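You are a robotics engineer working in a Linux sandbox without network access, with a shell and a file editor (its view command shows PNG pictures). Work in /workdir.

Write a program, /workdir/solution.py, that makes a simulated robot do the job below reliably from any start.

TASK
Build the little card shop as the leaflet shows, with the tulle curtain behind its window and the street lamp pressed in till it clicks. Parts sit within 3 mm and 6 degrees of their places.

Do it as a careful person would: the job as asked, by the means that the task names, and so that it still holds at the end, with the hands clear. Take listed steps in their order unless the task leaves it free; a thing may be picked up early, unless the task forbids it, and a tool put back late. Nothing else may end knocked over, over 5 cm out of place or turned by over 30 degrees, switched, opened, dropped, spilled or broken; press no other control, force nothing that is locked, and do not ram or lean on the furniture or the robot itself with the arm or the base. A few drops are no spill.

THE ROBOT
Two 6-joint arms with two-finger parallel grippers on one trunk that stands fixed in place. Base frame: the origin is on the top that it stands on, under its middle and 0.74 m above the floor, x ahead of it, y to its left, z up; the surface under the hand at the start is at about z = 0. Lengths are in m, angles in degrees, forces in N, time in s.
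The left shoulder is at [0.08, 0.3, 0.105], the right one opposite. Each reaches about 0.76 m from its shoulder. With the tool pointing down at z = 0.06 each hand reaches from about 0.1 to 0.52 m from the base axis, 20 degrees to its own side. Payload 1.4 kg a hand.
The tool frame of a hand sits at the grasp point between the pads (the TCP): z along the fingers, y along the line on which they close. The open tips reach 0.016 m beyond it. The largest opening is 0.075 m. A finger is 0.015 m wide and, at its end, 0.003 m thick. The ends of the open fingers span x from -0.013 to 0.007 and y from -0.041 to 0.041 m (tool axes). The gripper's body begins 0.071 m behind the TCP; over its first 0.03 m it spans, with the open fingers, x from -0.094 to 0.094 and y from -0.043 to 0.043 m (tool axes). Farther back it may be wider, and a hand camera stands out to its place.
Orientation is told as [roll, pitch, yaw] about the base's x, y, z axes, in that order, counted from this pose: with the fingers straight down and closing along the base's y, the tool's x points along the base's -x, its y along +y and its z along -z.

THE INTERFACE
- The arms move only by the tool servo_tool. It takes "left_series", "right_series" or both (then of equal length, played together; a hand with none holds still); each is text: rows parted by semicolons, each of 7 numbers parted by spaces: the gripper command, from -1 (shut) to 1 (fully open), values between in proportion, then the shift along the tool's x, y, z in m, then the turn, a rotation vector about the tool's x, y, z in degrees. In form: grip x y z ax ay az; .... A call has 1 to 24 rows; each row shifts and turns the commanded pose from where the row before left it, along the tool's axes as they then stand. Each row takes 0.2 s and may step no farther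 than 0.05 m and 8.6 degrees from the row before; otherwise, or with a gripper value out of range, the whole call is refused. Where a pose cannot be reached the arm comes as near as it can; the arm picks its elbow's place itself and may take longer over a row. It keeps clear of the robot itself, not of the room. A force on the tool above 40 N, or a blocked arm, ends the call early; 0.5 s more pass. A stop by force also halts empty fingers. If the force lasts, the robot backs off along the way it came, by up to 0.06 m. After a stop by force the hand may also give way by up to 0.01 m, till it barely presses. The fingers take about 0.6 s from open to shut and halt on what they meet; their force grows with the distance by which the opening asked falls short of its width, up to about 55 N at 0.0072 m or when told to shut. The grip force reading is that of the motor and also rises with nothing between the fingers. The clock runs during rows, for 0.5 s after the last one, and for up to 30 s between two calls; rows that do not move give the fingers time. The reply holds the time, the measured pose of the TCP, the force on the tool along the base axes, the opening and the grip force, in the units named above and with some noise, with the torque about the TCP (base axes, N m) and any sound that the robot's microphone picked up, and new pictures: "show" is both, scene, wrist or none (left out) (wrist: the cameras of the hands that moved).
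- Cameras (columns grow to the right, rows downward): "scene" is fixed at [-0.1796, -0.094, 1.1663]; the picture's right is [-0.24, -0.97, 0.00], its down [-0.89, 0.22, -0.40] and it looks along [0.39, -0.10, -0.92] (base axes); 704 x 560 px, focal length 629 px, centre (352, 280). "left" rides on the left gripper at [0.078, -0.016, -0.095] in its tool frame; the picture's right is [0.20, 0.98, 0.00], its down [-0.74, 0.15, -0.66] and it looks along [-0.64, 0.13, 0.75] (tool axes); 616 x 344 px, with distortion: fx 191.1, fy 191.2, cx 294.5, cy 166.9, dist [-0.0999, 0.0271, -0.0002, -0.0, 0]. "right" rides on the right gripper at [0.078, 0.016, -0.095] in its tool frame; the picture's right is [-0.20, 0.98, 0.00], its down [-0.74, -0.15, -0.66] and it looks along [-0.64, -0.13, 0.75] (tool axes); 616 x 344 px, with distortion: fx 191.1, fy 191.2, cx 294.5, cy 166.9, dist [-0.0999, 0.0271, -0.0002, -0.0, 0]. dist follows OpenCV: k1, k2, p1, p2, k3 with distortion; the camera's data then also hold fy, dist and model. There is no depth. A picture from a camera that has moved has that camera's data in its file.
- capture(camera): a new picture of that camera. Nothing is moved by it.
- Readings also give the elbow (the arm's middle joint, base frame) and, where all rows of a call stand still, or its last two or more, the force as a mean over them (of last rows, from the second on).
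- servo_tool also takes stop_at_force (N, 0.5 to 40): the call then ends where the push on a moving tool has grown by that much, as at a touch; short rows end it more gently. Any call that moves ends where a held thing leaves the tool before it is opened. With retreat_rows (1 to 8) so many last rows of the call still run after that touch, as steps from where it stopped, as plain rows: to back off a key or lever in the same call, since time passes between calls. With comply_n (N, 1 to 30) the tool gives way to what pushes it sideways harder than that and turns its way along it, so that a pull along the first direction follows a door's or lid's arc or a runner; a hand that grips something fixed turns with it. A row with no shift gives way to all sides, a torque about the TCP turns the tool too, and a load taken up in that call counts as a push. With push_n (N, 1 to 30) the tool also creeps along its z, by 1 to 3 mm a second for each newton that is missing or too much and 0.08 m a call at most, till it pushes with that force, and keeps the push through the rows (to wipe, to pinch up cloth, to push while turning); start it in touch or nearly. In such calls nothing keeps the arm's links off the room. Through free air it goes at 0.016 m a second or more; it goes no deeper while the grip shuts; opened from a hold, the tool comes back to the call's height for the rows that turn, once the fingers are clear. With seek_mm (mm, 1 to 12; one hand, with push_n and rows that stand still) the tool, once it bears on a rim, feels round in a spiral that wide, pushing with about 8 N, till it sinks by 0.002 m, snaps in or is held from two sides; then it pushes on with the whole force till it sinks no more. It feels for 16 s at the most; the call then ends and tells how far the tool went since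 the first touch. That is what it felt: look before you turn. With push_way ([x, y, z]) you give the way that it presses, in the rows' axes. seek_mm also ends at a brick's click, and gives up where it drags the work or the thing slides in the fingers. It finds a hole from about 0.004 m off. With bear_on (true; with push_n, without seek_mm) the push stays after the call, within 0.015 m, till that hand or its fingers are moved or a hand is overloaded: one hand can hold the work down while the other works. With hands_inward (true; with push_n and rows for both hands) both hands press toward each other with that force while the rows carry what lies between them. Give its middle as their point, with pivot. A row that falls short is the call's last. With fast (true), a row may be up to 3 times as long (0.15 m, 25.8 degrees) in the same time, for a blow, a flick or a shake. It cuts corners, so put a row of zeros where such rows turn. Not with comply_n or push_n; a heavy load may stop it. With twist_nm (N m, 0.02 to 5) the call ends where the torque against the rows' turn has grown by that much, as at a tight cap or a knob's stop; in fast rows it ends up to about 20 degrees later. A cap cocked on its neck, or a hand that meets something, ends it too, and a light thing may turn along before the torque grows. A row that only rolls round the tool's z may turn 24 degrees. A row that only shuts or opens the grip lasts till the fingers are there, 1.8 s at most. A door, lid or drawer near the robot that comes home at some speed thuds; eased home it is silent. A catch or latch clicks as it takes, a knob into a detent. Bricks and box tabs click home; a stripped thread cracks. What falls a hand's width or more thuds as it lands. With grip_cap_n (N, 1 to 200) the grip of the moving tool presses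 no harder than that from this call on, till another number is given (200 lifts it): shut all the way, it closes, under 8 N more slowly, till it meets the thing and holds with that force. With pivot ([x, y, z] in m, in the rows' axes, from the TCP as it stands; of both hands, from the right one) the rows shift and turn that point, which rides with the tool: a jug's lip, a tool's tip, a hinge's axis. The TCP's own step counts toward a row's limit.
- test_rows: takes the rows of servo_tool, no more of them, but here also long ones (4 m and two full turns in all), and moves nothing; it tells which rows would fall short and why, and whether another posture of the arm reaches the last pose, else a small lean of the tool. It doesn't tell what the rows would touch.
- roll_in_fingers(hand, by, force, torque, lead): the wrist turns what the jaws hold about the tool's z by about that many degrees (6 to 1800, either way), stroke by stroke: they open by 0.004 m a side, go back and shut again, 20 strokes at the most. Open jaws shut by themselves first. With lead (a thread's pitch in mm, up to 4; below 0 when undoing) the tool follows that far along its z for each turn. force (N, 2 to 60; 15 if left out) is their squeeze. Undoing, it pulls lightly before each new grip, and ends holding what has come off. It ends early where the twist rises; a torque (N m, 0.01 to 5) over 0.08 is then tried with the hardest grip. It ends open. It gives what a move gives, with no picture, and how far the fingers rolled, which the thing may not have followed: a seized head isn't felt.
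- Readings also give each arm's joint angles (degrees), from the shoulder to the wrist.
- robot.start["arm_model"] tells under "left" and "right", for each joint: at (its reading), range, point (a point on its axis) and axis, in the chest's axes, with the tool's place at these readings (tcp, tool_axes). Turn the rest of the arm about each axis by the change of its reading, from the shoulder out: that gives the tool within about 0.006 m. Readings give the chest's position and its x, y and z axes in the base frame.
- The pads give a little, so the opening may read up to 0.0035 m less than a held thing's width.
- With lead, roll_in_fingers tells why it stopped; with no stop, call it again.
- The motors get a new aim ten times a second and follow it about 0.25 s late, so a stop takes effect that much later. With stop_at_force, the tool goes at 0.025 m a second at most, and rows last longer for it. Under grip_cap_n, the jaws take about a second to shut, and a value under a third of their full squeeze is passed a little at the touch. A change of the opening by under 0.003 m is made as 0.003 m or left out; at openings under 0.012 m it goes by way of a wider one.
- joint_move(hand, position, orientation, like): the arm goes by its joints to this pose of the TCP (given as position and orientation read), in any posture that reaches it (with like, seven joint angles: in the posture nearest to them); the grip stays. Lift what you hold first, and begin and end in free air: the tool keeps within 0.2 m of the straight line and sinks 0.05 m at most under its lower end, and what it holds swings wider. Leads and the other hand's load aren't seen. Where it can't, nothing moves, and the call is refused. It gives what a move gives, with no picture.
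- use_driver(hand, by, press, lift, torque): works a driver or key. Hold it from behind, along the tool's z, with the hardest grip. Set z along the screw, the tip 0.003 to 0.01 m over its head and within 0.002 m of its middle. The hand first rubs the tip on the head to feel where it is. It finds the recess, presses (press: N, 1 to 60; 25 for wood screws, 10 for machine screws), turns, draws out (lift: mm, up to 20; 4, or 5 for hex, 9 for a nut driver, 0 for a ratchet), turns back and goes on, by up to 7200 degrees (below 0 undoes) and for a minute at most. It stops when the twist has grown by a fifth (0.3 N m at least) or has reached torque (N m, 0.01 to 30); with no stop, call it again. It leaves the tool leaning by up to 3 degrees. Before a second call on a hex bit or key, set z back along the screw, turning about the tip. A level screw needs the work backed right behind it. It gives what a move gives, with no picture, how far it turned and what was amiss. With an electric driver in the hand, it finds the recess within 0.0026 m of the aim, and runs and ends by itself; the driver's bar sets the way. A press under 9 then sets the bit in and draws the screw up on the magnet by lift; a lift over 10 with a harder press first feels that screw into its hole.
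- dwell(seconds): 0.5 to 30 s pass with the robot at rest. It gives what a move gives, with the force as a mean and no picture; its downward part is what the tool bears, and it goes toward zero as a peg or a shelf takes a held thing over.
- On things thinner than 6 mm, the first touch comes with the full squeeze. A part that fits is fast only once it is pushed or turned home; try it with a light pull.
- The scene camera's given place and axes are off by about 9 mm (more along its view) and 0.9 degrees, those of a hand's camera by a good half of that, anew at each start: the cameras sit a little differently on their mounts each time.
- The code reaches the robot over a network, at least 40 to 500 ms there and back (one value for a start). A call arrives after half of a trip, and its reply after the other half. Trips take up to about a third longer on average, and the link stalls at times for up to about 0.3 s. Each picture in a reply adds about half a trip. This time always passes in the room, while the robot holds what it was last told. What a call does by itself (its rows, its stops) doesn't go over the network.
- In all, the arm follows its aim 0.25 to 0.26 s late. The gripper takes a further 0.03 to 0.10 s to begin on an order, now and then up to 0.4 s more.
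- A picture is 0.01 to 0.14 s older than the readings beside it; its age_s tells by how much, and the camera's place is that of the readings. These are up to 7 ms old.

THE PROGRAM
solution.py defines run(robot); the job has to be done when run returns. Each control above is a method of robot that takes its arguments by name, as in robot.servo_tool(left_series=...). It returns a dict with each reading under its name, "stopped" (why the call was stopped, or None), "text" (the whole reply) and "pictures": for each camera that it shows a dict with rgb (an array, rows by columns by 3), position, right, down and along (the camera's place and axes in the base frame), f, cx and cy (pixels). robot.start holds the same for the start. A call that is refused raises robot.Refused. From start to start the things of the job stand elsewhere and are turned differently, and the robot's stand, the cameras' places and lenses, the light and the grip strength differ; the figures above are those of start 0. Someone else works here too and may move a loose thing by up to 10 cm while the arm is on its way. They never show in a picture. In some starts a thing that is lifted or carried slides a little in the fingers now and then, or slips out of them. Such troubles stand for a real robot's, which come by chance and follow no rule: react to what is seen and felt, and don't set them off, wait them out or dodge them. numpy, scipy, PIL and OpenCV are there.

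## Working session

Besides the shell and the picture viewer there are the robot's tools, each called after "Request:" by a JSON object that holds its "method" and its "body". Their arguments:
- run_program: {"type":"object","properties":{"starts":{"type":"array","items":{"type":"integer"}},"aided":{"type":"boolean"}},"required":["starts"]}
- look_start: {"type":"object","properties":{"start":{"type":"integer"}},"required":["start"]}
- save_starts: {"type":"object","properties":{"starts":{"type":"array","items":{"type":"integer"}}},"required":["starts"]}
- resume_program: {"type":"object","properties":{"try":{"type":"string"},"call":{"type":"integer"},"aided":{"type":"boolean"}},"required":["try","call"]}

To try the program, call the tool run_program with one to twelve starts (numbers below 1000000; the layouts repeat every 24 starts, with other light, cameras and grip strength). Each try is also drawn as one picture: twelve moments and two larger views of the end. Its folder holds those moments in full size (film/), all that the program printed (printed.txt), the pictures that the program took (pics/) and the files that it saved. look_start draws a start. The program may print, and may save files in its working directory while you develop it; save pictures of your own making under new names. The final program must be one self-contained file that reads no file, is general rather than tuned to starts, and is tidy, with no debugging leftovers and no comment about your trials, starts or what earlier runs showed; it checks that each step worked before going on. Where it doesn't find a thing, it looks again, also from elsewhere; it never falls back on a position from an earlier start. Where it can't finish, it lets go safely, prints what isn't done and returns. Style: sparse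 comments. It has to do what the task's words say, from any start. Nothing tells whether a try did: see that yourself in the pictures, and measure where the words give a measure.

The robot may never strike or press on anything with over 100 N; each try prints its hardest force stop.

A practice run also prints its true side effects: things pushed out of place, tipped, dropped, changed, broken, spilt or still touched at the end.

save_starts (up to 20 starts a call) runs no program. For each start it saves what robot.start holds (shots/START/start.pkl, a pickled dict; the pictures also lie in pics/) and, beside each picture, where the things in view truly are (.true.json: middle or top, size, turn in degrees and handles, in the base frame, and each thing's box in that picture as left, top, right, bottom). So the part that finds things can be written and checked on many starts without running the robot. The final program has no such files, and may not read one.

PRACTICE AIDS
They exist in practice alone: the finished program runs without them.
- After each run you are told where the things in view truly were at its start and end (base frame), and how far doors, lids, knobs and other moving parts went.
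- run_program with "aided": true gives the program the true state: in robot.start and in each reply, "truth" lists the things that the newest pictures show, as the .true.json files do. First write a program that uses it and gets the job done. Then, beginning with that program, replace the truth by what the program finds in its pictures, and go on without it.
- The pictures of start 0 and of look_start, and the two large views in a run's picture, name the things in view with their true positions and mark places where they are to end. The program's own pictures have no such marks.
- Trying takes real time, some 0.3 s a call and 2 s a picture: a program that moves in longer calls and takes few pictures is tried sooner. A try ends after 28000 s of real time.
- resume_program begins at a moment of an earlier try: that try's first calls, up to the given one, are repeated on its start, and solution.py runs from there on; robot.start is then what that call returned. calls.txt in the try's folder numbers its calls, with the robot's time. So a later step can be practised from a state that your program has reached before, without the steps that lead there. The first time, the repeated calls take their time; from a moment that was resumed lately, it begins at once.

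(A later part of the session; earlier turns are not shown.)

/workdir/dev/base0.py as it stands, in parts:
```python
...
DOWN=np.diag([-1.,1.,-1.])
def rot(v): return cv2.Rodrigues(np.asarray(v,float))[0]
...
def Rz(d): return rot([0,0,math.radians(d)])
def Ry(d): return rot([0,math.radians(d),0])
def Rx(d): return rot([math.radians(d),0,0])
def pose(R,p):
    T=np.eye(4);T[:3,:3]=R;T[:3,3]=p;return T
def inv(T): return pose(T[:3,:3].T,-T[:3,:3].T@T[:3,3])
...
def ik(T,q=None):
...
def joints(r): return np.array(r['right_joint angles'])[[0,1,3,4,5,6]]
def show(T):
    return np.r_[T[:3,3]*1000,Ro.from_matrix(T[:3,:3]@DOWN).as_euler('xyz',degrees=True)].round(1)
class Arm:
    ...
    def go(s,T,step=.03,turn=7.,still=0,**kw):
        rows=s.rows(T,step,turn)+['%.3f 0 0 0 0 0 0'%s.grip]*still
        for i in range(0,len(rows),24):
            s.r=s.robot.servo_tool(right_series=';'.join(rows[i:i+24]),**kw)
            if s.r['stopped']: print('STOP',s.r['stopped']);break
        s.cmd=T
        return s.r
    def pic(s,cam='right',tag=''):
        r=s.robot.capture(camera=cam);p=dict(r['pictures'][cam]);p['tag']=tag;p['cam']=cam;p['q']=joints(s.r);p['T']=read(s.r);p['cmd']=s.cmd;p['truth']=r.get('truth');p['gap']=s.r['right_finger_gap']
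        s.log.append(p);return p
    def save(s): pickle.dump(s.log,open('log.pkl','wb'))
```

Request:
{"method": "run_program", "body": {"starts": [2], "aided": true}}

```text
start 2: the program ran to its end; ended at 57 s after 45 calls; force stops 0; side effects: none; picture: runs/004_start2/film.png
truly, at the start (base frame, m): shop plinth middle [0.256, -0.348, 0.051], turned -97.0 degrees; striped rear wall middle [0.438, -0.128, 0.048], turned -90.0 degrees; short side wall middle [0.27, -0.168, 0.048], turned -90.0 degrees; short side wall middle [0.326, -0.088, 0.048], turned -90.0 degrees; shop front wall middle [0.382, -0.128, 0.048], turned -90.0 degrees; tulle curtain middle [0.214, -0.168, 0.045], turned -90.0 degrees; arched gate middle [0.212, -0.078, 0.04], turned -90.0 degrees; little shop counter middle [0.402, -0.458, 0.017], turned 118.0 degrees; little rose pot middle [0.44, -0.37, 0.016], turned 174.0 degrees; little rose pot middle [0.073, -0.577, 0.016], turned 152.0 degrees; lattice roof middle [0.381, -0.652, 0.023], turned -106.0 degrees; roof sign middle [0.268, -0.083, 0.024], turned -90.0 degrees; brick chimney middle [0.233, -0.552, 0.017], turned 106.0 degrees; little street lamp middle [0.277, -0.646, 0.038], turned 87.0 degrees; blue house page middle [0.37, 0.295, 0.005], turned -92.0 degrees; card shop leaflet middle [0.581, -0.356, 0.133], turned -87.0 degrees
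truly, at the end (base frame, m): shop plinth middle [0.256, -0.348, 0.051], turned -97.0 degrees; striped rear wall middle [0.438, -0.128, 0.048], turned -90.0 degrees; short side wall middle [0.27, -0.168, 0.048], turned -90.0 degrees; short side wall middle [0.326, -0.088, 0.048], turned -90.0 degrees; shop front wall middle [0.382, -0.128, 0.048], turned -90.0 degrees; tulle curtain middle [0.214, -0.168, 0.045], turned -90.0 degrees; arched gate middle [0.212, -0.078, 0.04], turned -90.0 degrees; little shop counter middle [0.402, -0.458, 0.017], turned 118.0 degrees; little rose pot middle [0.44, -0.37, 0.016], turned 174.0 degrees; little rose pot middle [0.073, -0.577, 0.016], turned 152.0 degrees; lattice roof middle [0.381, -0.652, 0.023], turned -106.0 degrees; roof sign middle [0.268, -0.083, 0.024], turned -90.0 degrees; brick chimney middle [0.233, -0.552, 0.017], turned 106.0 degrees; little street lamp middle [0.277, -0.646, 0.038], turned 87.0 degrees; blue house page middle [0.37, 0.295, 0.005], turned -92.0 degrees; shop-front cover middle [0.218, 0.25, 0.006], turned -88.0 degrees
186.6    0.1  -54.4    0.1] [-19.    1.3 103.3  22.   74.5 -11.2] [-19.2   1.8 103.1  22.3  74.3 -11.5] [2.0, -1.3, 0.4] 22.5
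[ 490. -310.  190.    0.  -55.    0.] [ 491.  -310.5  186.7   -0.1  -54.3    0.4] [ -1.8  -3.  107.8  20.2  88.5  -1. ] [ -1.9  -2.3 107.5  20.5  88.3  -1.3] [0.4, -0.4, 0.5] 24.9
[ 490. -210.  190.    0.  -55.    0.] [ 489.3 -210.5  191.     0.   -55.4    0.3] [ 15.8  -0.1 104.8  21.4 102.9   9.2] [ 15.7  -0.5 105.3  20.9 102.6   8.9] [-2.6, -1.3, -1.6] 27.2
[ 465. -210.  130.    0.  -48.    0.] [ 465.6 -211.9  134.    -0.4  -48.6    0.3] [ 16.1   0.3 113.6  19.2 101.9  11. ] [ 16.   -0.2 113.5  19.2 102.   10.5] [0.6, 0.1, 1.4] 29.5
[ 465. -310.  130.    0.  -48.    0.] [ 466.2 -309.3  128.5   -0.2  -47.5   -0. ] [ -1.8  -2.6 116.7  17.9  88.6  -1.2] [ -1.6  -2.  116.2  18.3  89.   -1.1] [2.6, 0.3, 0.0] 31.8
[ 465. -410.  130.    0.  -48.    0.] [ 464.8 -410.   131.3   -0.5  -48.5    0.2] [-19.5   1.7 112.1  19.9  75.6 -13.3] [-19.4   1.2 112.6  19.3  75.9 -13.2] [-0.5, 0.9, -0.5] 34.2
[ 465. -500.  130.    0.  -48.    0.] [ 463.8 -498.7  131.    -0.6  -48.4    0.3] [-32.8  10.8 101.2  24.9  66.3 -23.3] [-32.6  10.  102.2  24.1  66.6 -23.2] [-3.3, 2.3, -2.4] 36.5
[ 400. -400.  220.    0.  -40.    0.] [ 400.9 -402.   214.9    0.5  -39.8   -0.4] [-20.5  -5.3  93.9  53.2  77.  -16. ] [-21.   -4.9  94.6  52.5  76.6 -16.2] [0.4, -1.2, -1.7] 39.0
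[ 360. -340.  200.    0.  -15.    0.] [ 359.4 -340.6  199.8    0.1  -15.4   -0.1] [-7.6  4.9 81.5 78.8 88.  -7.4] [-7.9  4.5 82.  78.3 87.8 -7.5] [-4.5, -0.3, -2.5] 40.7
[ 330. -340.  150.    0.    0.    0.] [ 331.7 -340.2  153.6    0.2   -1.1    0.1] [-7.3  9.9 88.1 82.  90.  -7.3] [-7.4  9.5 87.6 81.9 89.7 -7.5] [0.2, -0.5, 1.3] 42.8
[ 300. -340.  150.    0.    0.    0.] [ 300.4 -339.   150.6    0.3    0.4    0.1] [-8.   3.4 95.4 81.2 90.  -8. ] [-7.9  3.8 94.9 81.7 89.7 -8. ] [2.8, 0.3, 2.0] 44.8
[ 270. -340.  140.    0.    5.    0.] [ 273.  -338.9  140.1    0.2    4.7    0. ] [ -8.5   1.2 101.1  82.7  90.7  -8.4] [ -8.3   1.6 100.5  82.5  90.5  -8.2] [2.4, -0.7, 1.2] 46.8
[ 300. -300.  150.    0.   -5.   60.] [ 300.4 -301.2  150.2    0.1   -4.4   59.2] [  5.7  -4.1 102.1  79.   85.9 -54.2] [  5.6  -3.6 101.6  79.4  86.4 -53.6] [1.3, 0.2, 0.8] 50.2
[ 300. -400.  150.    0.   -5.  -60.] [ 299.7 -398.4  150.     0.5   -5.   -59.3] [-26.2   1.6  96.6  77.6  92.8  33.7] [-26.1   1.3  97.   77.4  92.3  33.1] [-0.4, 0.4, 1.1] 55.4
dict_keys(['stopped', 'text', 'taken', 'truth', 'pictures']) taken
```

```bash
cd /workdir; ls runs/004_start2 runs/004_start2/pics | head -70; head -50 runs/004_start2/printed.txt; cat runs/004_start2/calls.txt | head
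```

```text
runs/004_start2:
calls.txt
film
film.png
log.pkl
pics
printed.txt
solution.py

runs/004_start2/pics:
000_left.json
000_left.png
000_right.json
000_right.png
000_scene.json
000_scene.png
011_right.json
011_right.png
013_right.json
013_right.png
015_right.json
015_right.png
018_right.json
018_right.png
020_right.json
020_right.png
023_right.json
023_right.png
025_right.json
025_right.png
027_right.json
027_right.png
030_right.json
030_right.png
032_right.json
032_right.png
035_right.json
035_right.png
037_right.json
037_right.png
041_right.json
041_right.png
043_right.json
043_right.png
045_right.json
045_right.png
048_right.json
048_right.png
050_right.json
050_right.png
053_right.json
053_right.png
054_scene.json
054_scene.png
[ 397.3 -296.5  119.6    0.3    1.7   -0.2] [ 397.1 -296.4  119.5    0.3    1.7   -0.1]
zero [ 397.4 -296.3  119.6    0.3    1.6   -0.1]
zero [ 397.4 -296.3  119.6    0.3    1.6   -0.1]
t: 2.1
left_position: [0.3944, 0.2956, 0.1149]
left_orientation: [-0.4, 1.5, 0.0]
left_ft_force: [-0.1, 0.0, 0.2]
left_mean force: [0.29, -0.06, -0.08]
left_wrist_torque: [-0.01, -0.02, 0.02]
left_finger_gap: 0.075
left_grip_force: 0.0
left_joint angles: [0.5, 25.3, 0.0, 76.2, 80.1, 89.6, 0.5]
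left_elbow: [0.1931, 0.299, 0.344]
right_position: [0.3974, -0.2963, 0.1196]
right_orientation: [0.3, 1.6, -0.1]
right_ft_force: [0.8, 0.7, 0.1]
right_mean force: [0.04, -0.2, -0.04]
right_wrist_torque: [0.01, 0.0, -0.02]
right_finger_gap: 0.075
right_grip_force: 0.1
right_joint angles: [0.4, 26.2, 0.0, 73.8, 81.7, 89.7, 0.6]
right_elbow: [0.197, -0.2989, 0.3418]
right joints allow a turn about the tool's z of: [120.0, -120.0]
chest position: [0.0, 0.0001, 0.105]
chest axes: [[1.0, 0.0, 0.0], [0.0, 1.0, 0.0], [0.0, 0.0, 1.0]]
dict_keys(['stopped', 'text', 't', 'left_position', 'left_orientation', 'left_ft_force', 'left_mean force', 'left_wrist_torque', 'left_finger_gap', 'left_grip_force', 'left_joint angles', 'left_elbow', 'right_position', 'right_orientation', 'right_ft_force', 'right_mean force', 'right_wrist_torque', 'right_finger_gap', 'right_grip_force', 'right_joint angles', 'right_elbow', "right joints allow a turn about the tool's z of", 'chest position', 'chest axes', 'truth', 'pictures'])
up [ 397.3 -296.5  124.6    0.3    1.7   -0.2] [ 396.5 -296.6  123.1    0.3    1.8   -0.2] [-1.6, 0.2, -1.4]
up [ 397.3 -296.5  129.6    0.3    1.7   -0.2] [ 397.1 -296.1  129.6    0.3    1.6   -0.1] [-4.6, -0.3, -2.6]
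up [ 397.3 -296.5  134.6    0.3    1.7   -0.2] [ 396.8 -296.2  133.9    0.3    1.5   -0.1] [-2.5, 0.1, -1.6]
up [ 397.3 -296.5  139.6    0.3    1.7   -0.2] [ 397.  -296.3  142.     0.3    1.2   -0.1] [-4.5, -0.2, -1.9]
[ 400. -300.  200.    0.  -40.    0.] [ 400.4 -299.5  199.2    0.1  -39.5    0. ] [  0.  -10.6 103.4  47.2  90.    0. ] [  0.  -10.1 103.   47.6  89.9   0. ] [3.0, 0.6, 1.6] 8.8
[ 530. -210.  270.    0.  -62.    0.] [ 527.1 -211.3  269.7   -0.5  -61.5    0.7] [ 14.7   5.3  86.   27.6 102.9   7. ] [ 14.5   5.   86.   28.3 102.6   6.7] [-3.1, -1.6, -2.3] 11.0
[ 530. -310.  270.    0.  -62.    0.] [ 530.9 -309.4  265.3   -0.1  -61.1   -0.2] [-1.7  2.6 89.  26.4 88.5 -0.8] [-1.5  3.3 88.6 27.  88.9 -0.6] [1.2, 0.9, 1.1] 13.3
[ 530. -410.  270.    0.  -62.    0.] [ 529.3 -408.5  270.9   -0.3  -62.3    0.1] [-17.7   6.6  84.4  28.2  74.4  -8.5] [-17.4   6.1  84.9  27.8  74.9  -8.3] [-3.4, 2.5, -3.7] 15.7
[ 530. -500.  270.    0.  -62.    0.] [ 529.4 -498.8  273.3   -0.7  -62.3    0.3] [-30.2  15.7  72.8  33.1  63.6 -15.3] [-30.   15.2  72.9  32.9  64.1 -15.1] [-3.1, 2.0, -2.7] 18.1
[ 490. -500.  190.    0.  -55.    0.] [ 492.9 -498.3  187.1    1.   -54.5   -0.6] [-32.1  10.3  92.6  26.7  64.2 -19.8] [-31.8  11.2  91.9  27.1  64.1 -19.5] [3.1, -1.8, 1.9] 20.2
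[ 490. -410.  190.    0.  -55.    0.] [ 490.4 -410.8  186.6    0.1  -54.4    0.1] [-19.    1.3 103.3  22.   74.5 -11.2] [-19.2   1.8 103.1  22.3  74.3 -11.5] [2.0, -1.3, 0.4] 22.5
[ 490. -310.  190.    0.  -55.    0.] [ 491.  -310.5  186.7   -0.1  -54.3    0.4] [ -1.8  -3.  107.8  20.2  88.5  -1. ] [ -1.9  -2.3 107.5  20.5  88.3  -1.3] [0.4, -0.4, 0.5] 24.9
[ 490. -210.  190.    0.  -55.    0.] [ 489.3 -210.5  191.     0.   -55.4    0.3] [ 15.8  -0.1 104.8  21.4 102.9   9.2] [ 15.7  -0.5 105.3  20.9 102.6   8.9] [-2.6, -1.3, -1.6] 27.2
[ 465. -210.  130.    0.  -48.    0.] [ 465.6 -211.9  134.    -0.4  -48.6    0.3] [ 16.1   0.3 113.6  19.2 101.9  11. ] [ 16.   -0.2 113.5  19.2 102.   10.5] [0.6, 0.1, 1.4] 29.5
[ 465. -310.  130.    0.  -48.    0.] [ 466.2 -309.3  128.5   -0.2  -47.5   -0. ] [ -1.8  -2.6 116.7  17.9  88.6  -1.2] [ -1.6  -2.  116.2  18.3  89.   -1.1] [2.6, 0.3, 0.0] 31.8
[ 465. -410.  130.    0.  -48.    0.] [ 464.8 -410.   131.3   -0.5  -48.5    0.2] [-19.5   1.7 112.1  19.9  75.6 -13.3] [-19.4   1.2 112.6  19.3  75.9 -13.2] [-0.5, 0.9, -0.5] 34.2
[ 465. -500.  130.    0.  -48.    0.] [ 463.8 -498.7  131.    -0.6  -48.4    0.3] [-32.8  10.8 101.2  24.9  66.3 -23.3] [-32.6  10.  102.2  24.1  66.6 -23.2] [-3.3, 2.3, -2.4] 36.5
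[ 400. -400.  220.    0.  -40.    0.] [ 400.9 -402.   214.9    0.5  -39.8   -0.4] [-20.5  -5.3  93.9  53.2  77.  -16. ] [-21.   -4.9  94.6  52.5  76.6 -16.2] [0.4, -1.2, -1.7] 39.0
[ 360. -340.  200.    0.  -15.    0.] [ 359.4 -340.6  199.8    0.1  -15.4   -0.1] [-7.6  4.9 81.5 78.8 88.  -7.4] [-7.9  4.5 82.  78.3 87.8 -7.5] [-4.5, -0.3, -2.5] 40.7
[ 330. -340.  150.    0.    0.    0.] [ 331.7 -340.2  153.6    0.2   -1.1    0.1] [-7.3  9.9 88.1 82.  90.  -7.3] [-7.4  9.5 87.6 81.9 89.7 -7.5] [0.2, -0.5, 1.3] 42.8
[ 300. -340.  150.    0.    0.    0.] [ 300.4 -339.   150.6    0.3    0.4    0.1] [-8.   3.4 95.4 81.2 90.  -8. ] [-7.9  3.8 94.9 81.7 89.7 -8. ] [2.8, 0.3, 2.0] 44.8
[ 270. -340.  140.    0.    5.    0.] [ 273.  -338.9  140.1    0.2    4.7    0. ] [ -8.5   1.2 101.1  82.7  90.7  -8.4] [ -8.3   1.6 100.5  82.5  90.5  -8.2] [2.4, -0.7, 1.2] 46.8
[ 300. -300.  150.    0.   -5.   60.] [ 300.4 -301.2  150.2    0.1   -4.4   59.2] [  5.7  -4.1 102.1  79.   85.9 -54.2] [  5.6  -3.6 101.6  79.4  86.4 -53.6] [1.3, 0.2, 0.8] 50.2
[ 300. -400.  150.    0.   -5.  -60.] [ 299.7 -398.4  150.     0.5   -5.   -59.3] [-26.2   1.6  96.6  77.6  92.8  33.7] [-26.1   1.3  97.   77.4  92.3  33.1] [-0.4, 0.4, 1.1] 55.4
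1 0.9 s servo_tool
2 2.1 s servo_tool
3 3.2 s servo_tool
4 4.4 s servo_tool
5 5.5 s servo_tool
6 6.7 s servo_tool
7 8.8 s servo_tool
8 11.0 s servo_tool
9 11.4 s capture
10 13.3 s servo_tool
```

View /workdir/runs/004_start2/film.png

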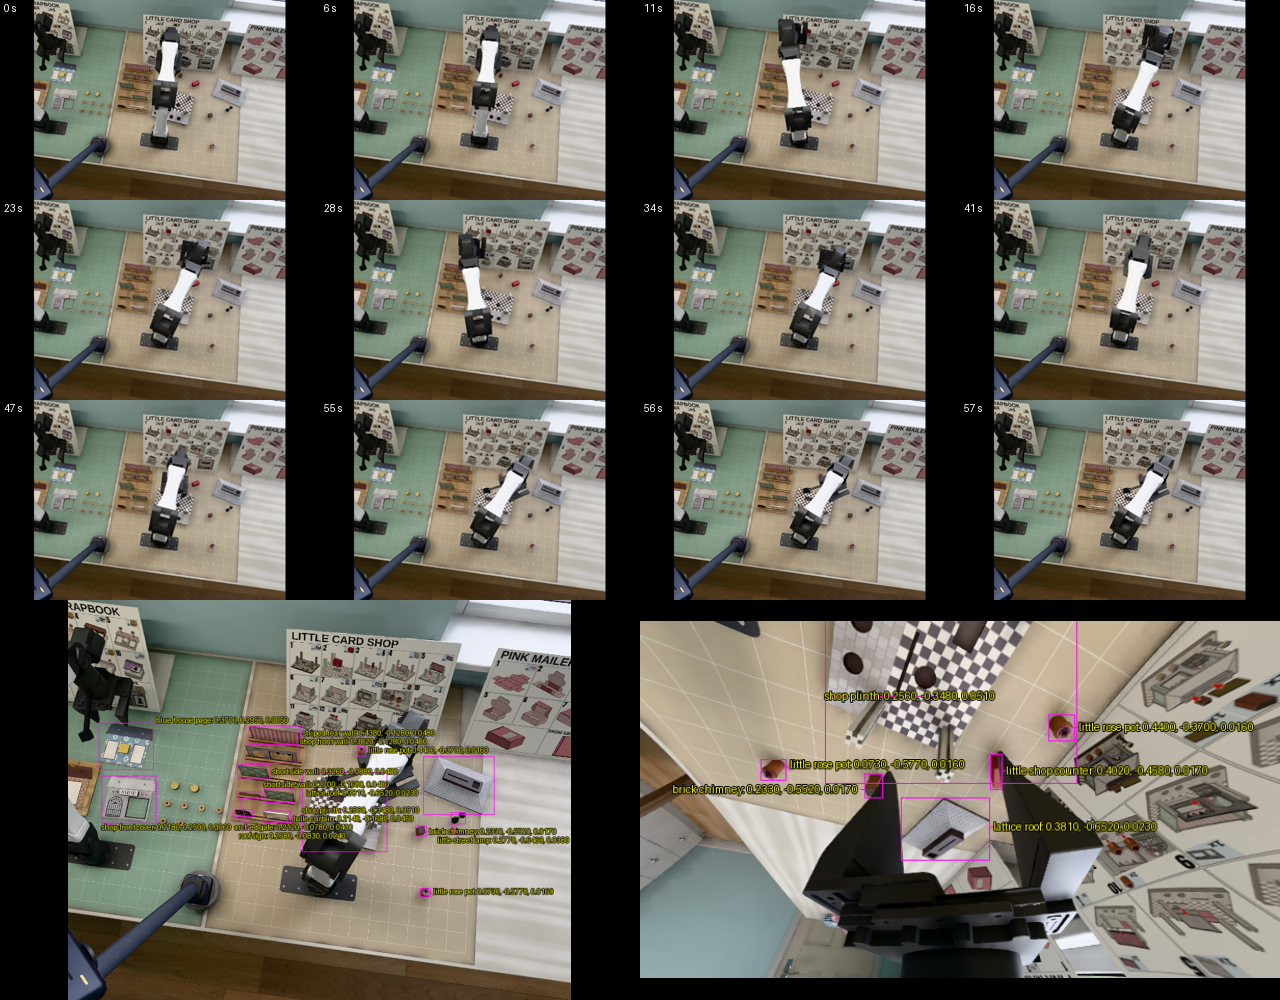

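```bash
cd /workdir; python3 -c "
import cv2,numpy as np,pickle
L=pickle.load(open('runs/004_start2/log.pkl','rb'))
ims=[p['rgb'][::-1,::-1,::-1] for p in L]
cv2.imwrite('v/a.jpg',np.vstack([np.hstack(ims[r*3:r*3+3]) for r in range(4)]),[1,92])
cv2.imwrite('v/b.jpg',np.vstack([np.hstack(ims[12+r*3:12+r*3+3]) for r in range(2)]),[1,92])
"
```

```text
(no output)
```

View /workdir/v/a.jpg

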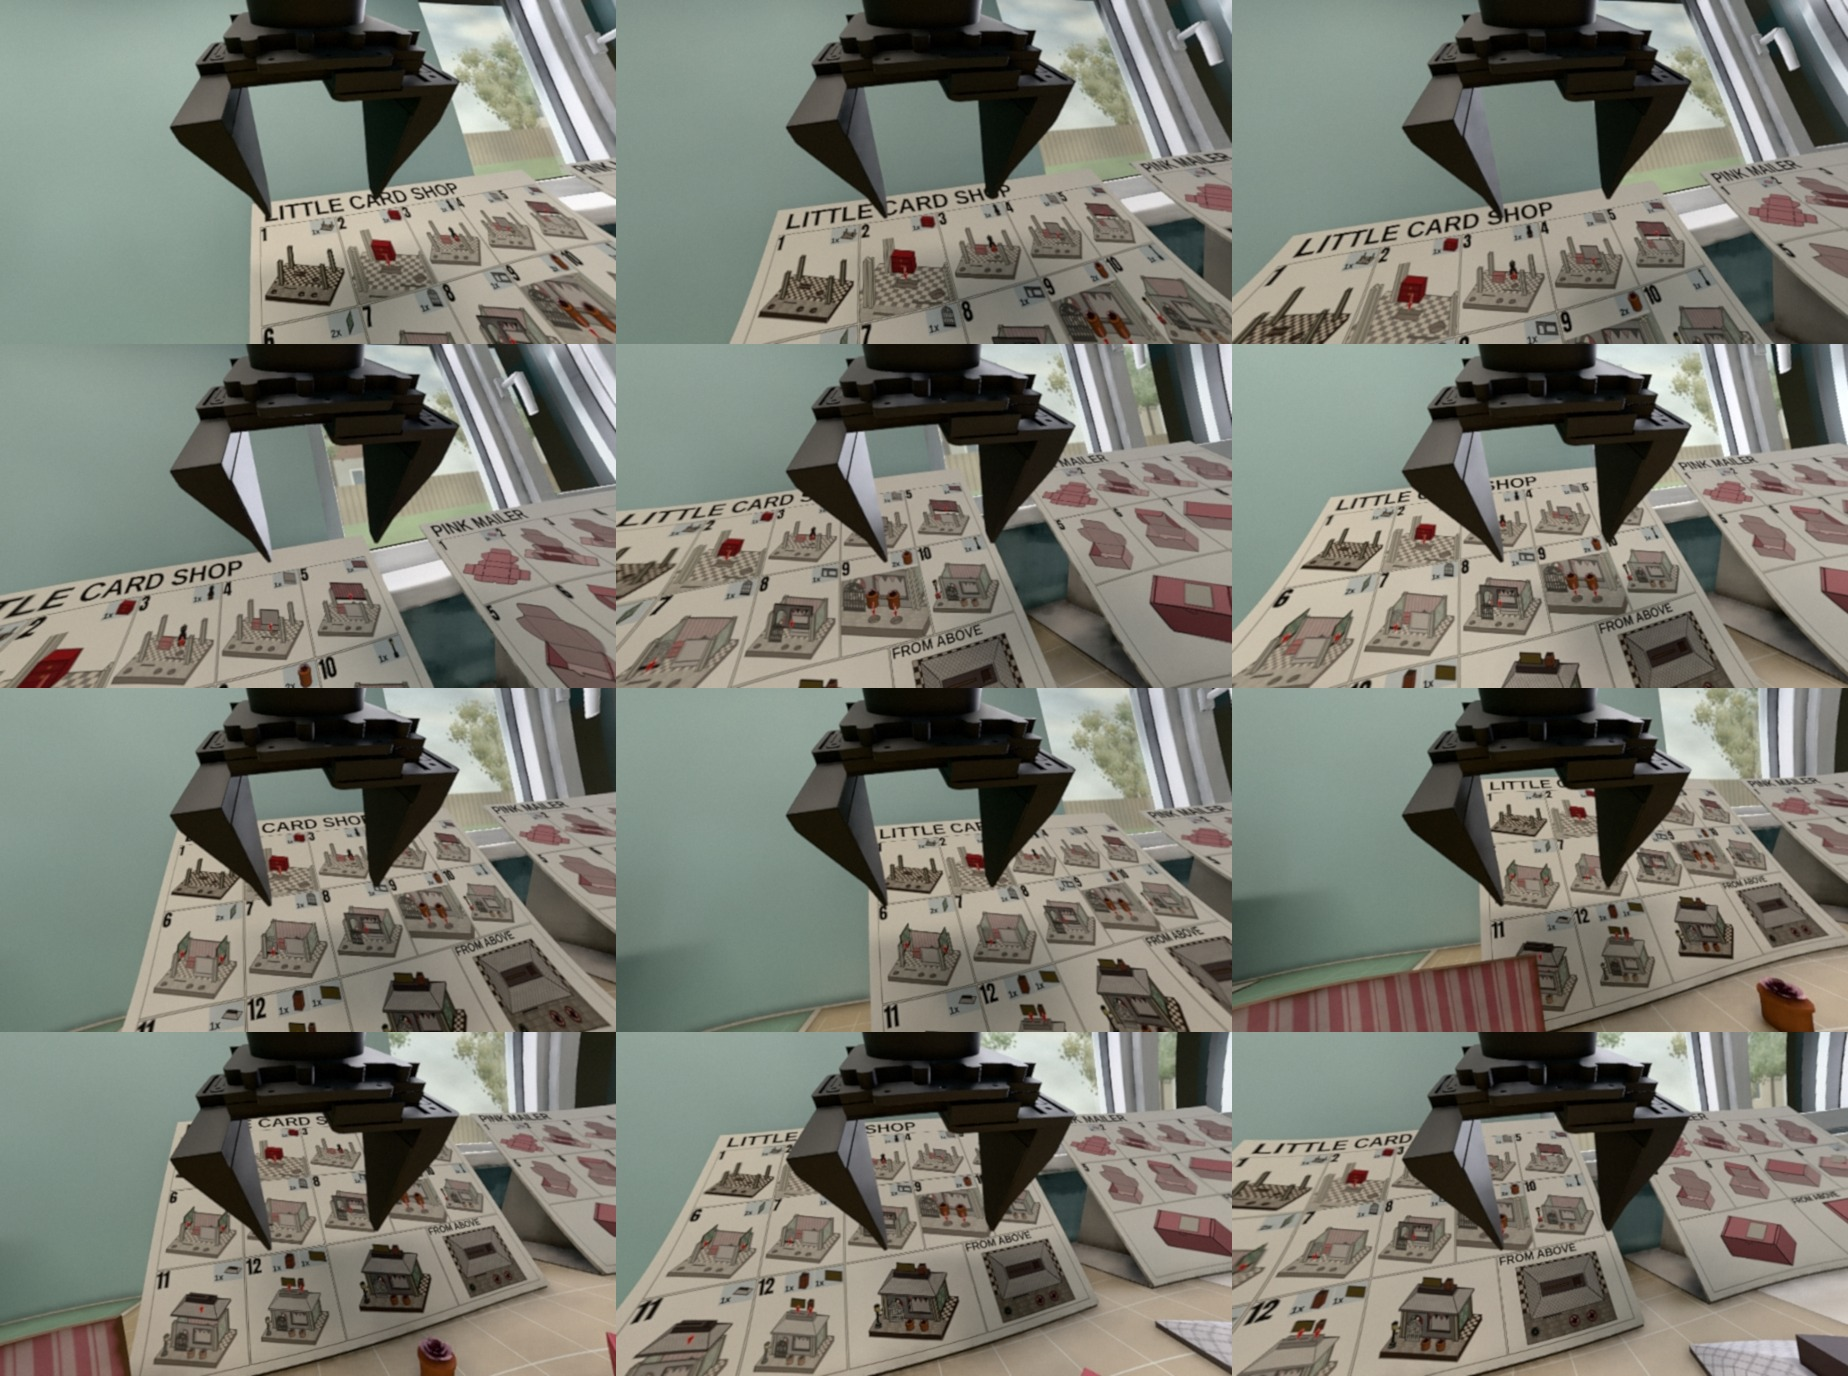

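```bash
cd /workdir; python3 -c "
import cv2,numpy as np,pickle
L=pickle.load(open('runs/004_start2/log.pkl','rb'))
ims=[np.ascontiguousarray(p['rgb'][::-1,::-1,::-1]) for p in L]
def c(i,x,y,w=125,h=115):
    a=ims[i][y:y+h,x:x+w]
    a=np.clip((a/255.)**0.8*300,0,255).astype(np.uint8)
    return cv2.resize(a,(500,460),interpolation=cv2.INTER_CUBIC)
P=[c(1,130,218),c(2,105,225),c(3,110,229),c(3,205,215),c(3,290,200),c(6,140,210),c(6,225,200),c(4,140,200),c(4,215,195),c(4,295,185),c(9,135,229),c(10,125,220),c(11,135,218),c(11,270,205,140,129),c(10,240,210),c(8,340,210)]
cv2.imwrite('v/a.jpg',np.vstack([np.hstack(P[r*4:r*4+4]) for r in range(4)]),[1,92])
"
```

```text
(no output)
```

View /workdir/v/a.jpg

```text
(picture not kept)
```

View /workdir/v/b.jpg

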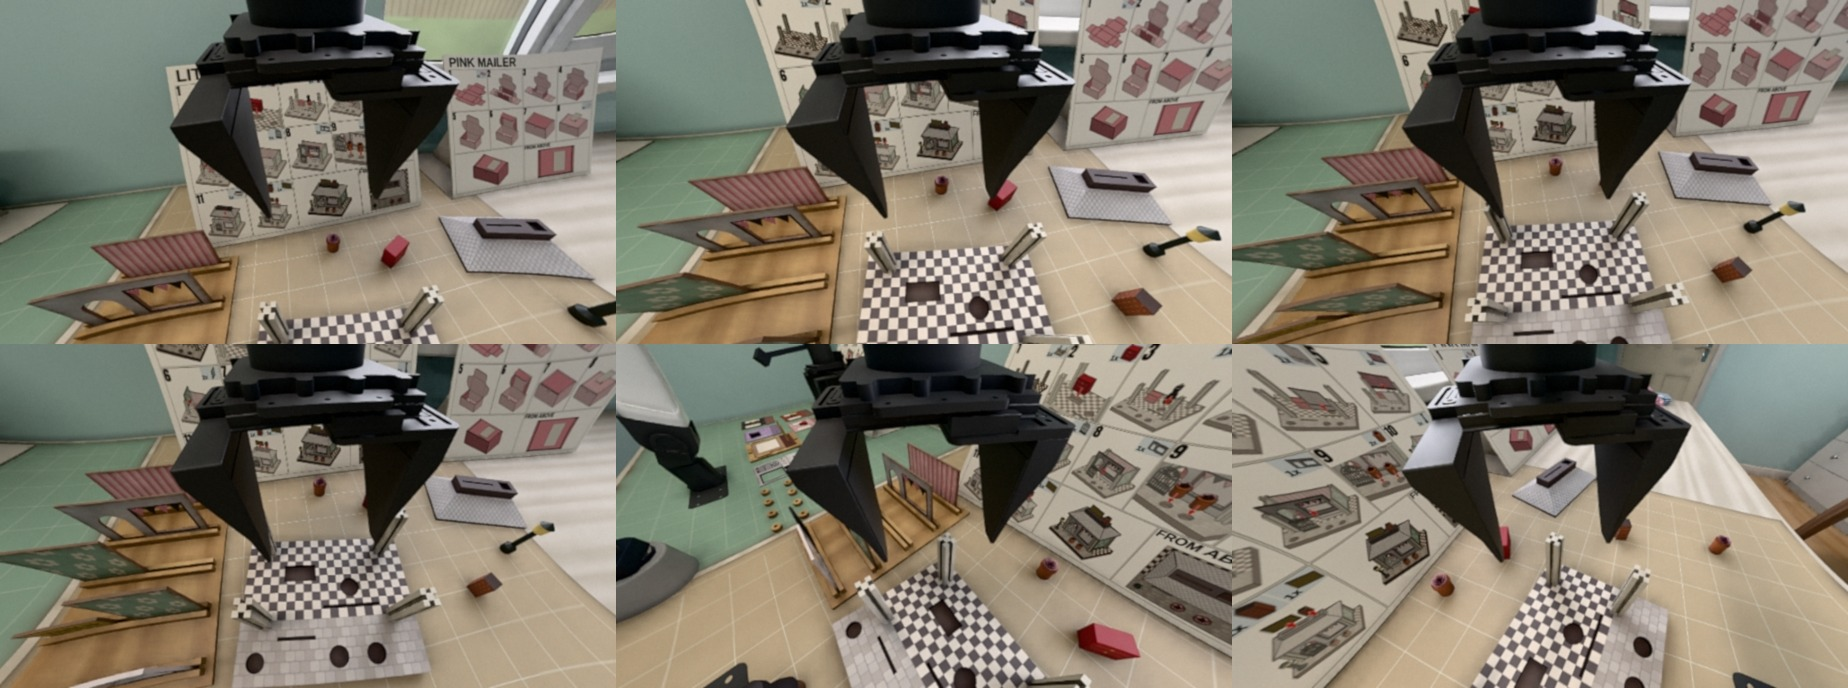

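```bash
cd /workdir; cat > dev/e2.py <<'E'
def run(robot):
    a=Arm(robot)
    def at(x,y,z,pitch,yaw=0,roll=0,tag=''):
        T=pose(Rz(yaw)@Ry(-pitch)@Rx(roll)@DOWN,[x,y,z]);q,m=ik(T,joints(a.r))
        if m<0: print('unreachable',show(T),q);return
        a.go(T)
        if tag is not None: a.pic(tag=tag)
    for g in [1,0.3,-0.4,-1]:
        a.grip=g;a.go(a.cmd,still=5);a.pic(tag='grip');print(a.r['right_finger_gap'],a.r['right_grip_force'])
    at(.38,-.34,.14,0,tag=None)
    for x in [.38,.34,.30,.26]:
        at(x,-.35,.125,-8,tag='plinth')
    at(.28,-.31,.125,-10,30,tag='plinth')
    at(.27,-.27,.125,-10,60,tag='plinth')
    at(.25,-.27,.125,-5,95,tag='plinth')
    at(.28,-.35,.125,-10,0,tag=None)
    at(.28,-.39,.125,-10,-30,tag='plinth')
    at(.27,-.42,.125,-10,-70,tag='plinth')
    at(.25,-.42,.125,-5,-110,tag='plinth')
    at(.38,-.30,.125,-5,0,tag=None)
    at(.385,-.30,.07,-5,0,tag='post')
    at(.385,-.29,.055,-10,0,tag='post')
    at(.375,-.31,.055,-10,-20,tag='post')
    at(.375,-.27,.055,-10,20,tag='post')
    at(.38,-.30,.13,0,0,tag=None)
    for x in [.42,.36,.30,.24]:
        at(x,-.13,.125,0,0,tag='rack')
    at(.17,-.13,.125,0,0,tag=None)
    at(.15,-.13,.06,20,0,tag='rack')
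    at(.15,-.08,.04,20,0,tag='rack')
    at(.15,-.13,.125,0,0,tag=None)
    for x in [.21,.27,.33,.39]:
        at(x,-.10,.125,0,90,tag='rack')
    at(.3,-.2,.15,5,30,tag=None)
    at(.3,-.5,.14,0,-45,tag='parts')
    at(.26,-.58,.13,0,-60,tag='parts')
    at(.33,-.60,.12,10,-60,tag='parts')
    at(.40,-.68,.08,5,-60,tag='parts')
    at(.38,-.60,.08,10,-100,tag='parts')
    at(.38,-.50,.13,0,-40,tag=None)
    at(.42,-.47,.06,10,-10,tag='parts')
    at(.44,-.38,.055,10,0,tag='parts')
    at(.38,-.50,.14,0,-40,tag=None)
    at(.1,-.55,.14,0,-90,tag=None)
    at(.075,-.58,.055,0,-90,tag='parts')
    at(.075,-.55,.03,20,-90,tag='parts')
    at(.1,-.55,.12,0,-90,tag=None)
    at(.2,-.6,.06,20,-45,tag='parts')
    at(.24,-.62,.05,20,-45,tag='parts')
    at(.2,-.6,.14,20,-45,tag=None)
    robot.capture(camera='scene')
    a.save()
E
cat dev/base0.py dev/e2.py > solution.py
```

```text
(no output)
```

Request:
{"method": "run_program", "body": {"starts": [2], "aided": true}}

```text
start 2: the program ran to its end; ended at 116 s after 84 calls; force stops 0; side effects: none; picture: runs/005_start2/film.png
truly, at the start (base frame, m): shop plinth middle [0.256, -0.348, 0.051], turned -97.0 degrees; striped rear wall middle [0.438, -0.128, 0.048], turned -90.0 degrees; short side wall middle [0.27, -0.168, 0.048], turned -90.0 degrees; short side wall middle [0.326, -0.088, 0.048], turned -90.0 degrees; shop front wall middle [0.382, -0.128, 0.048], turned -90.0 degrees; tulle curtain middle [0.214, -0.168, 0.045], turned -90.0 degrees; arched gate middle [0.212, -0.078, 0.04], turned -90.0 degrees; little shop counter middle [0.402, -0.458, 0.017], turned 118.0 degrees; little rose pot middle [0.44, -0.37, 0.016], turned 174.0 degrees; little rose pot middle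 [0.073, -0.577, 0.016], turned 152.0 degrees; lattice roof middle [0.381, -0.652, 0.023], turned -106.0 degrees; roof sign middle [0.268, -0.083, 0.024], turned -90.0 degrees; brick chimney middle [0.233, -0.552, 0.017], turned 106.0 degrees; little street lamp middle [0.277, -0.646, 0.038], turned 87.0 degrees; blue house page middle [0.37, 0.295, 0.005], turned -92.0 degrees; card shop leaflet middle [0.581, -0.356, 0.133], turned -87.0 degrees
truly, at the end (base frame, m): shop plinth middle [0.255, -0.349, 0.051], turned -98.0 degrees; striped rear wall middle [0.438, -0.128, 0.048], turned -90.0 degrees; short side wall middle [0.27, -0.168, 0.048], turned -90.0 degrees; short side wall middle [0.326, -0.088, 0.048], turned -90.0 degrees; shop front wall middle [0.382, -0.128, 0.048], turned -90.0 degrees; tulle curtain middle [0.214, -0.168, 0.045], turned -90.0 degrees; arched gate middle [0.212, -0.078, 0.04], turned -90.0 degrees; little dress form middle [0.13, -0.27, 0.035], turned 1.0 degrees; little shop counter middle [0.402, -0.458, 0.017], turned 118.0 degrees; little rose pot middle [0.44, -0.37, 0.016], turned 174.0 degrees; little rose pot middle [0.073, -0.577, 0.016], turned 152.0 degrees; lattice roof middle [0.381, -0.652, 0.023], turned -106.0 degrees; roof sign middle [0.268, -0.083, 0.024], turned -90.0 degrees; brick chimney middle [0.233, -0.552, 0.017], turned 106.0 degrees; little street lamp middle [0.277, -0.646, 0.038], turned 87.0 degrees; blue house page middle [0.37, 0.295, 0.005], turned -92.0 degrees
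0.075 0.0
0.049 0.1
0.023 0.1
0.0 41.8
unreachable [ 380. -350.  125.    0.    8.    0.] [-7.3671 29.2065 69.6845 89.0437 91.0225 -7.2962]
unreachable [ 420. -130.  125.    0.    0.    0.] [22.821  41.137  48.5187 90.3443 90.     22.821 ]
unreachable [ 400. -680.   80.    0.   -5.  -60.] [-48.8191  60.9933  25.9     88.1994  90.9683  11.1394]
unreachable [ 380. -500.  140.    0.    0.  -40.] [-32.8383  36.4059  52.9328  90.6613  90.       7.1617]
```

```bash
cd /workdir; cat > dev/sheet.py <<'E'
import cv2,numpy as np,pickle,sys
def sheet(ims,cols,name='v/a.jpg',labels=None):
    ims=[np.ascontiguousarray(i) for i in ims]
    if labels is not None:
        for i,l in zip(ims,labels): cv2.putText(i,str(l),(4,16),0,.55,(0,255,255),1)
    while len(ims)%cols: ims.append(ims[0]*0)
    cv2.imwrite(name,np.vstack([np.hstack(ims[r:r+cols]) for r in range(0,len(ims),cols)]),[1,92])
if __name__=='__main__':
    L=pickle.load(open(sys.argv[1],'rb'));idx=eval(sys.argv[2]);cols=int(sys.argv[3])
    idx=[i for i in idx if i<len(L)]
    sheet([L[i]['rgb'][::-1,::-1,::-1] for i in idx],cols,sys.argv[4] if len(sys.argv)>4 else 'v/a.jpg',[f"{i} {L[i]['tag']}" for i in idx])
E
python3 dev/sheet.py runs/005_start2/log.pkl "range(2,17)" 3 v/a.jpg;python3 dev/sheet.py runs/005_start2/log.pkl "range(17,40)" 3 v/b.jpg
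```

```text
(no output)
```

View /workdir/v/a.jpg

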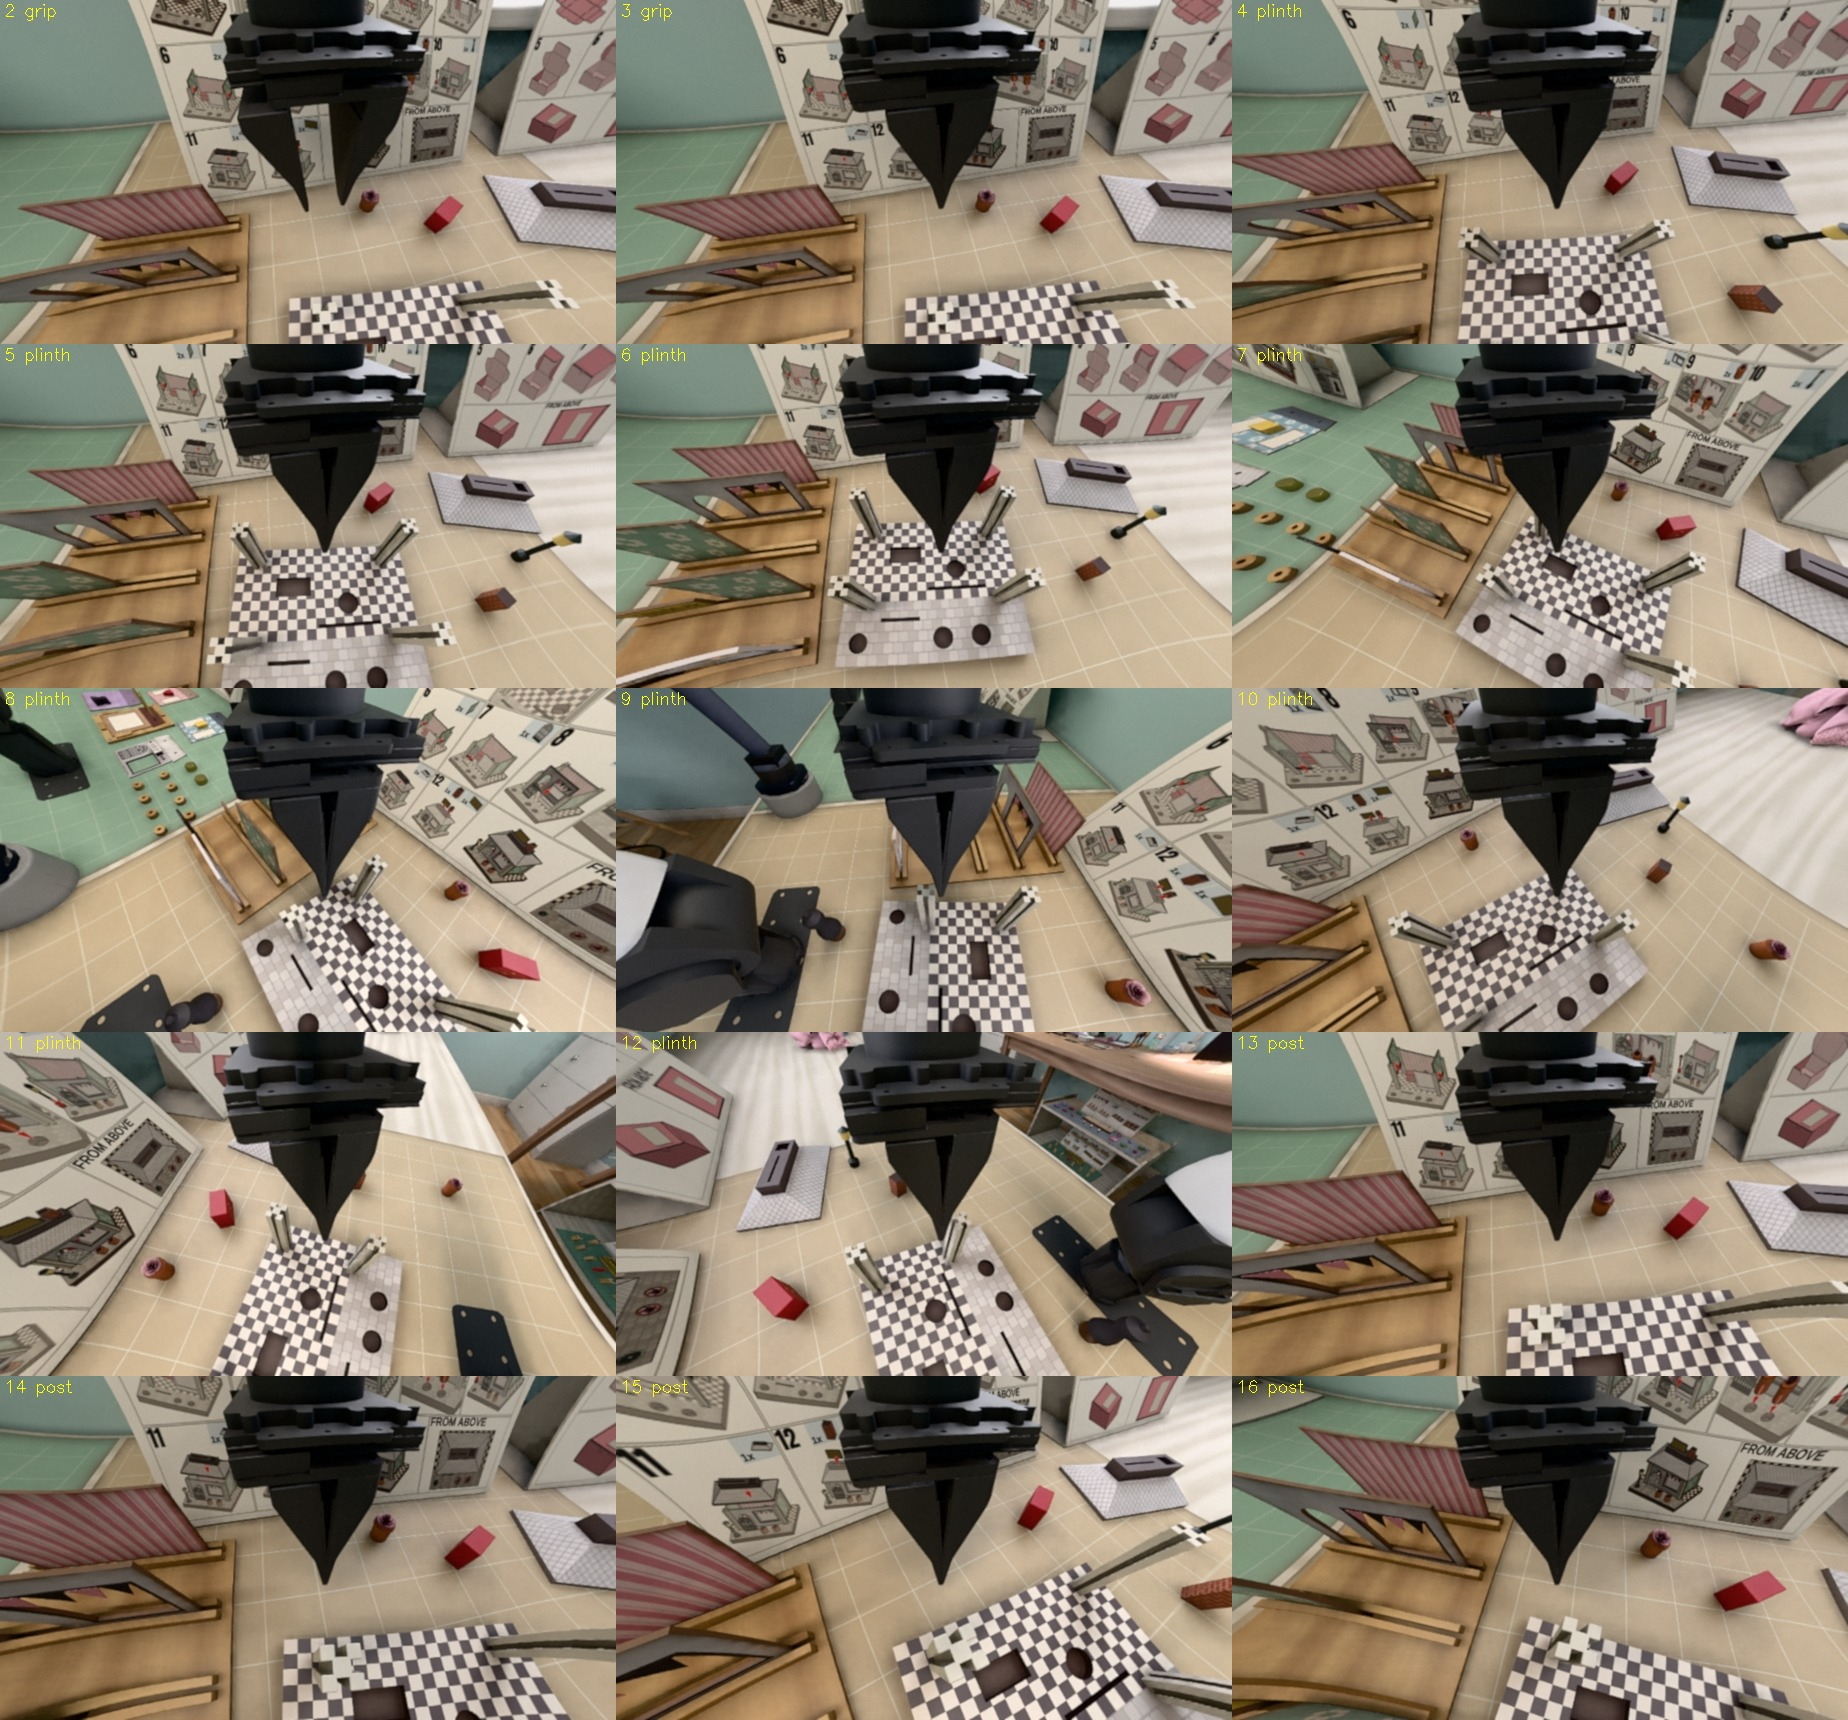

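View /workdir/v/b.jpg

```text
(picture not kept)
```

```bash
cd /workdir; cat > dev/cam0.py <<'E'
import sys;sys.path.insert(0,'/workdir/dev')
from base0 import *
from sheet import sheet
from scipy.optimize import least_squares
from scipy.ndimage import map_coordinates
def camT(p):
    R=np.array([p['right'],p['down'],p['along']]).T;U,_,V=np.linalg.svd(R);return pose(U@V,p['position'])
def proj(p,X):
    X=np.asarray(X,float);z=np.maximum(X[...,2],1e-4);x=X[...,0]/z;y=X[...,1]/z
    if 'dist' in p:
        k1,k2,p1,p2,k3=p['dist'];r=x*x+y*y;g=1+r*(k1+r*(k2+r*k3))
        x,y=x*g+2*p1*x*y+p2*(r+2*x*x),y*g+p1*(r+2*y*y)+2*p2*x*y
    return np.stack([p['f']*x+p['cx'],p.get('fy',p['f'])*y+p['cy']],-1)
def ap(T,X): return np.asarray(X)@T[:3,:3].T+T[:3,3]
def dT(v): return pose(rot(v[3:6]),v[:3])
def samp(im,uv): return map_coordinates(im,[uv[...,1],uv[...,0]],order=1,mode='nearest')
def rect(p,T,x0,x1,y0,y1,res,z=0):
    X,Y=np.meshgrid(np.arange(x0,x1,res)+res/2,np.arange(y1,y0,-res)-res/2)
    uv=proj(p,ap(T,np.stack([X,Y,X*0+z],-1))).astype(np.float32)
    return cv2.remap(np.ascontiguousarray(p['rgb'][...,::-1]),uv[...,0],uv[...,1],cv2.INTER_CUBIC)
E
cat > t1.py <<'E'
import sys;sys.path.insert(0,'dev')
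from cam0 import *
L=pickle.load(open('runs/005_start2/log.pkl','rb'))
p=L[6]
uv=np.array([[236,180],[396,175],[220,322],[418,311]],float);uv=np.array([615,343])-uv
X=np.array([[-.1,.08,0],[.1,.08,0],[-.1,-.08,0],[.1,-.08,0]])
W=pose(Rz(-97),[.256,-.348,.017]);T=inv(camT(p))@W
r=least_squares(lambda v:(proj(p,ap(T@dT(v),X))-uv).ravel(),np.zeros(6));print(r.x,r.fun)
T=T@dT(r.x)
cv2.imwrite('v/a.jpg',rect(p,T,-.12,.12,-.1,.1,.0002))
pickle.dump(T,open('v/T6.pkl','wb'))
E
python3 t1.py
```

```text
[ 0.     -0.0047 -0.0058  0.1746 -0.0173 -0.0404] [-2.1569  3.1075  3.5871  2.2296 -1.9436 -1.7359  0.8577 -2.6683]
```

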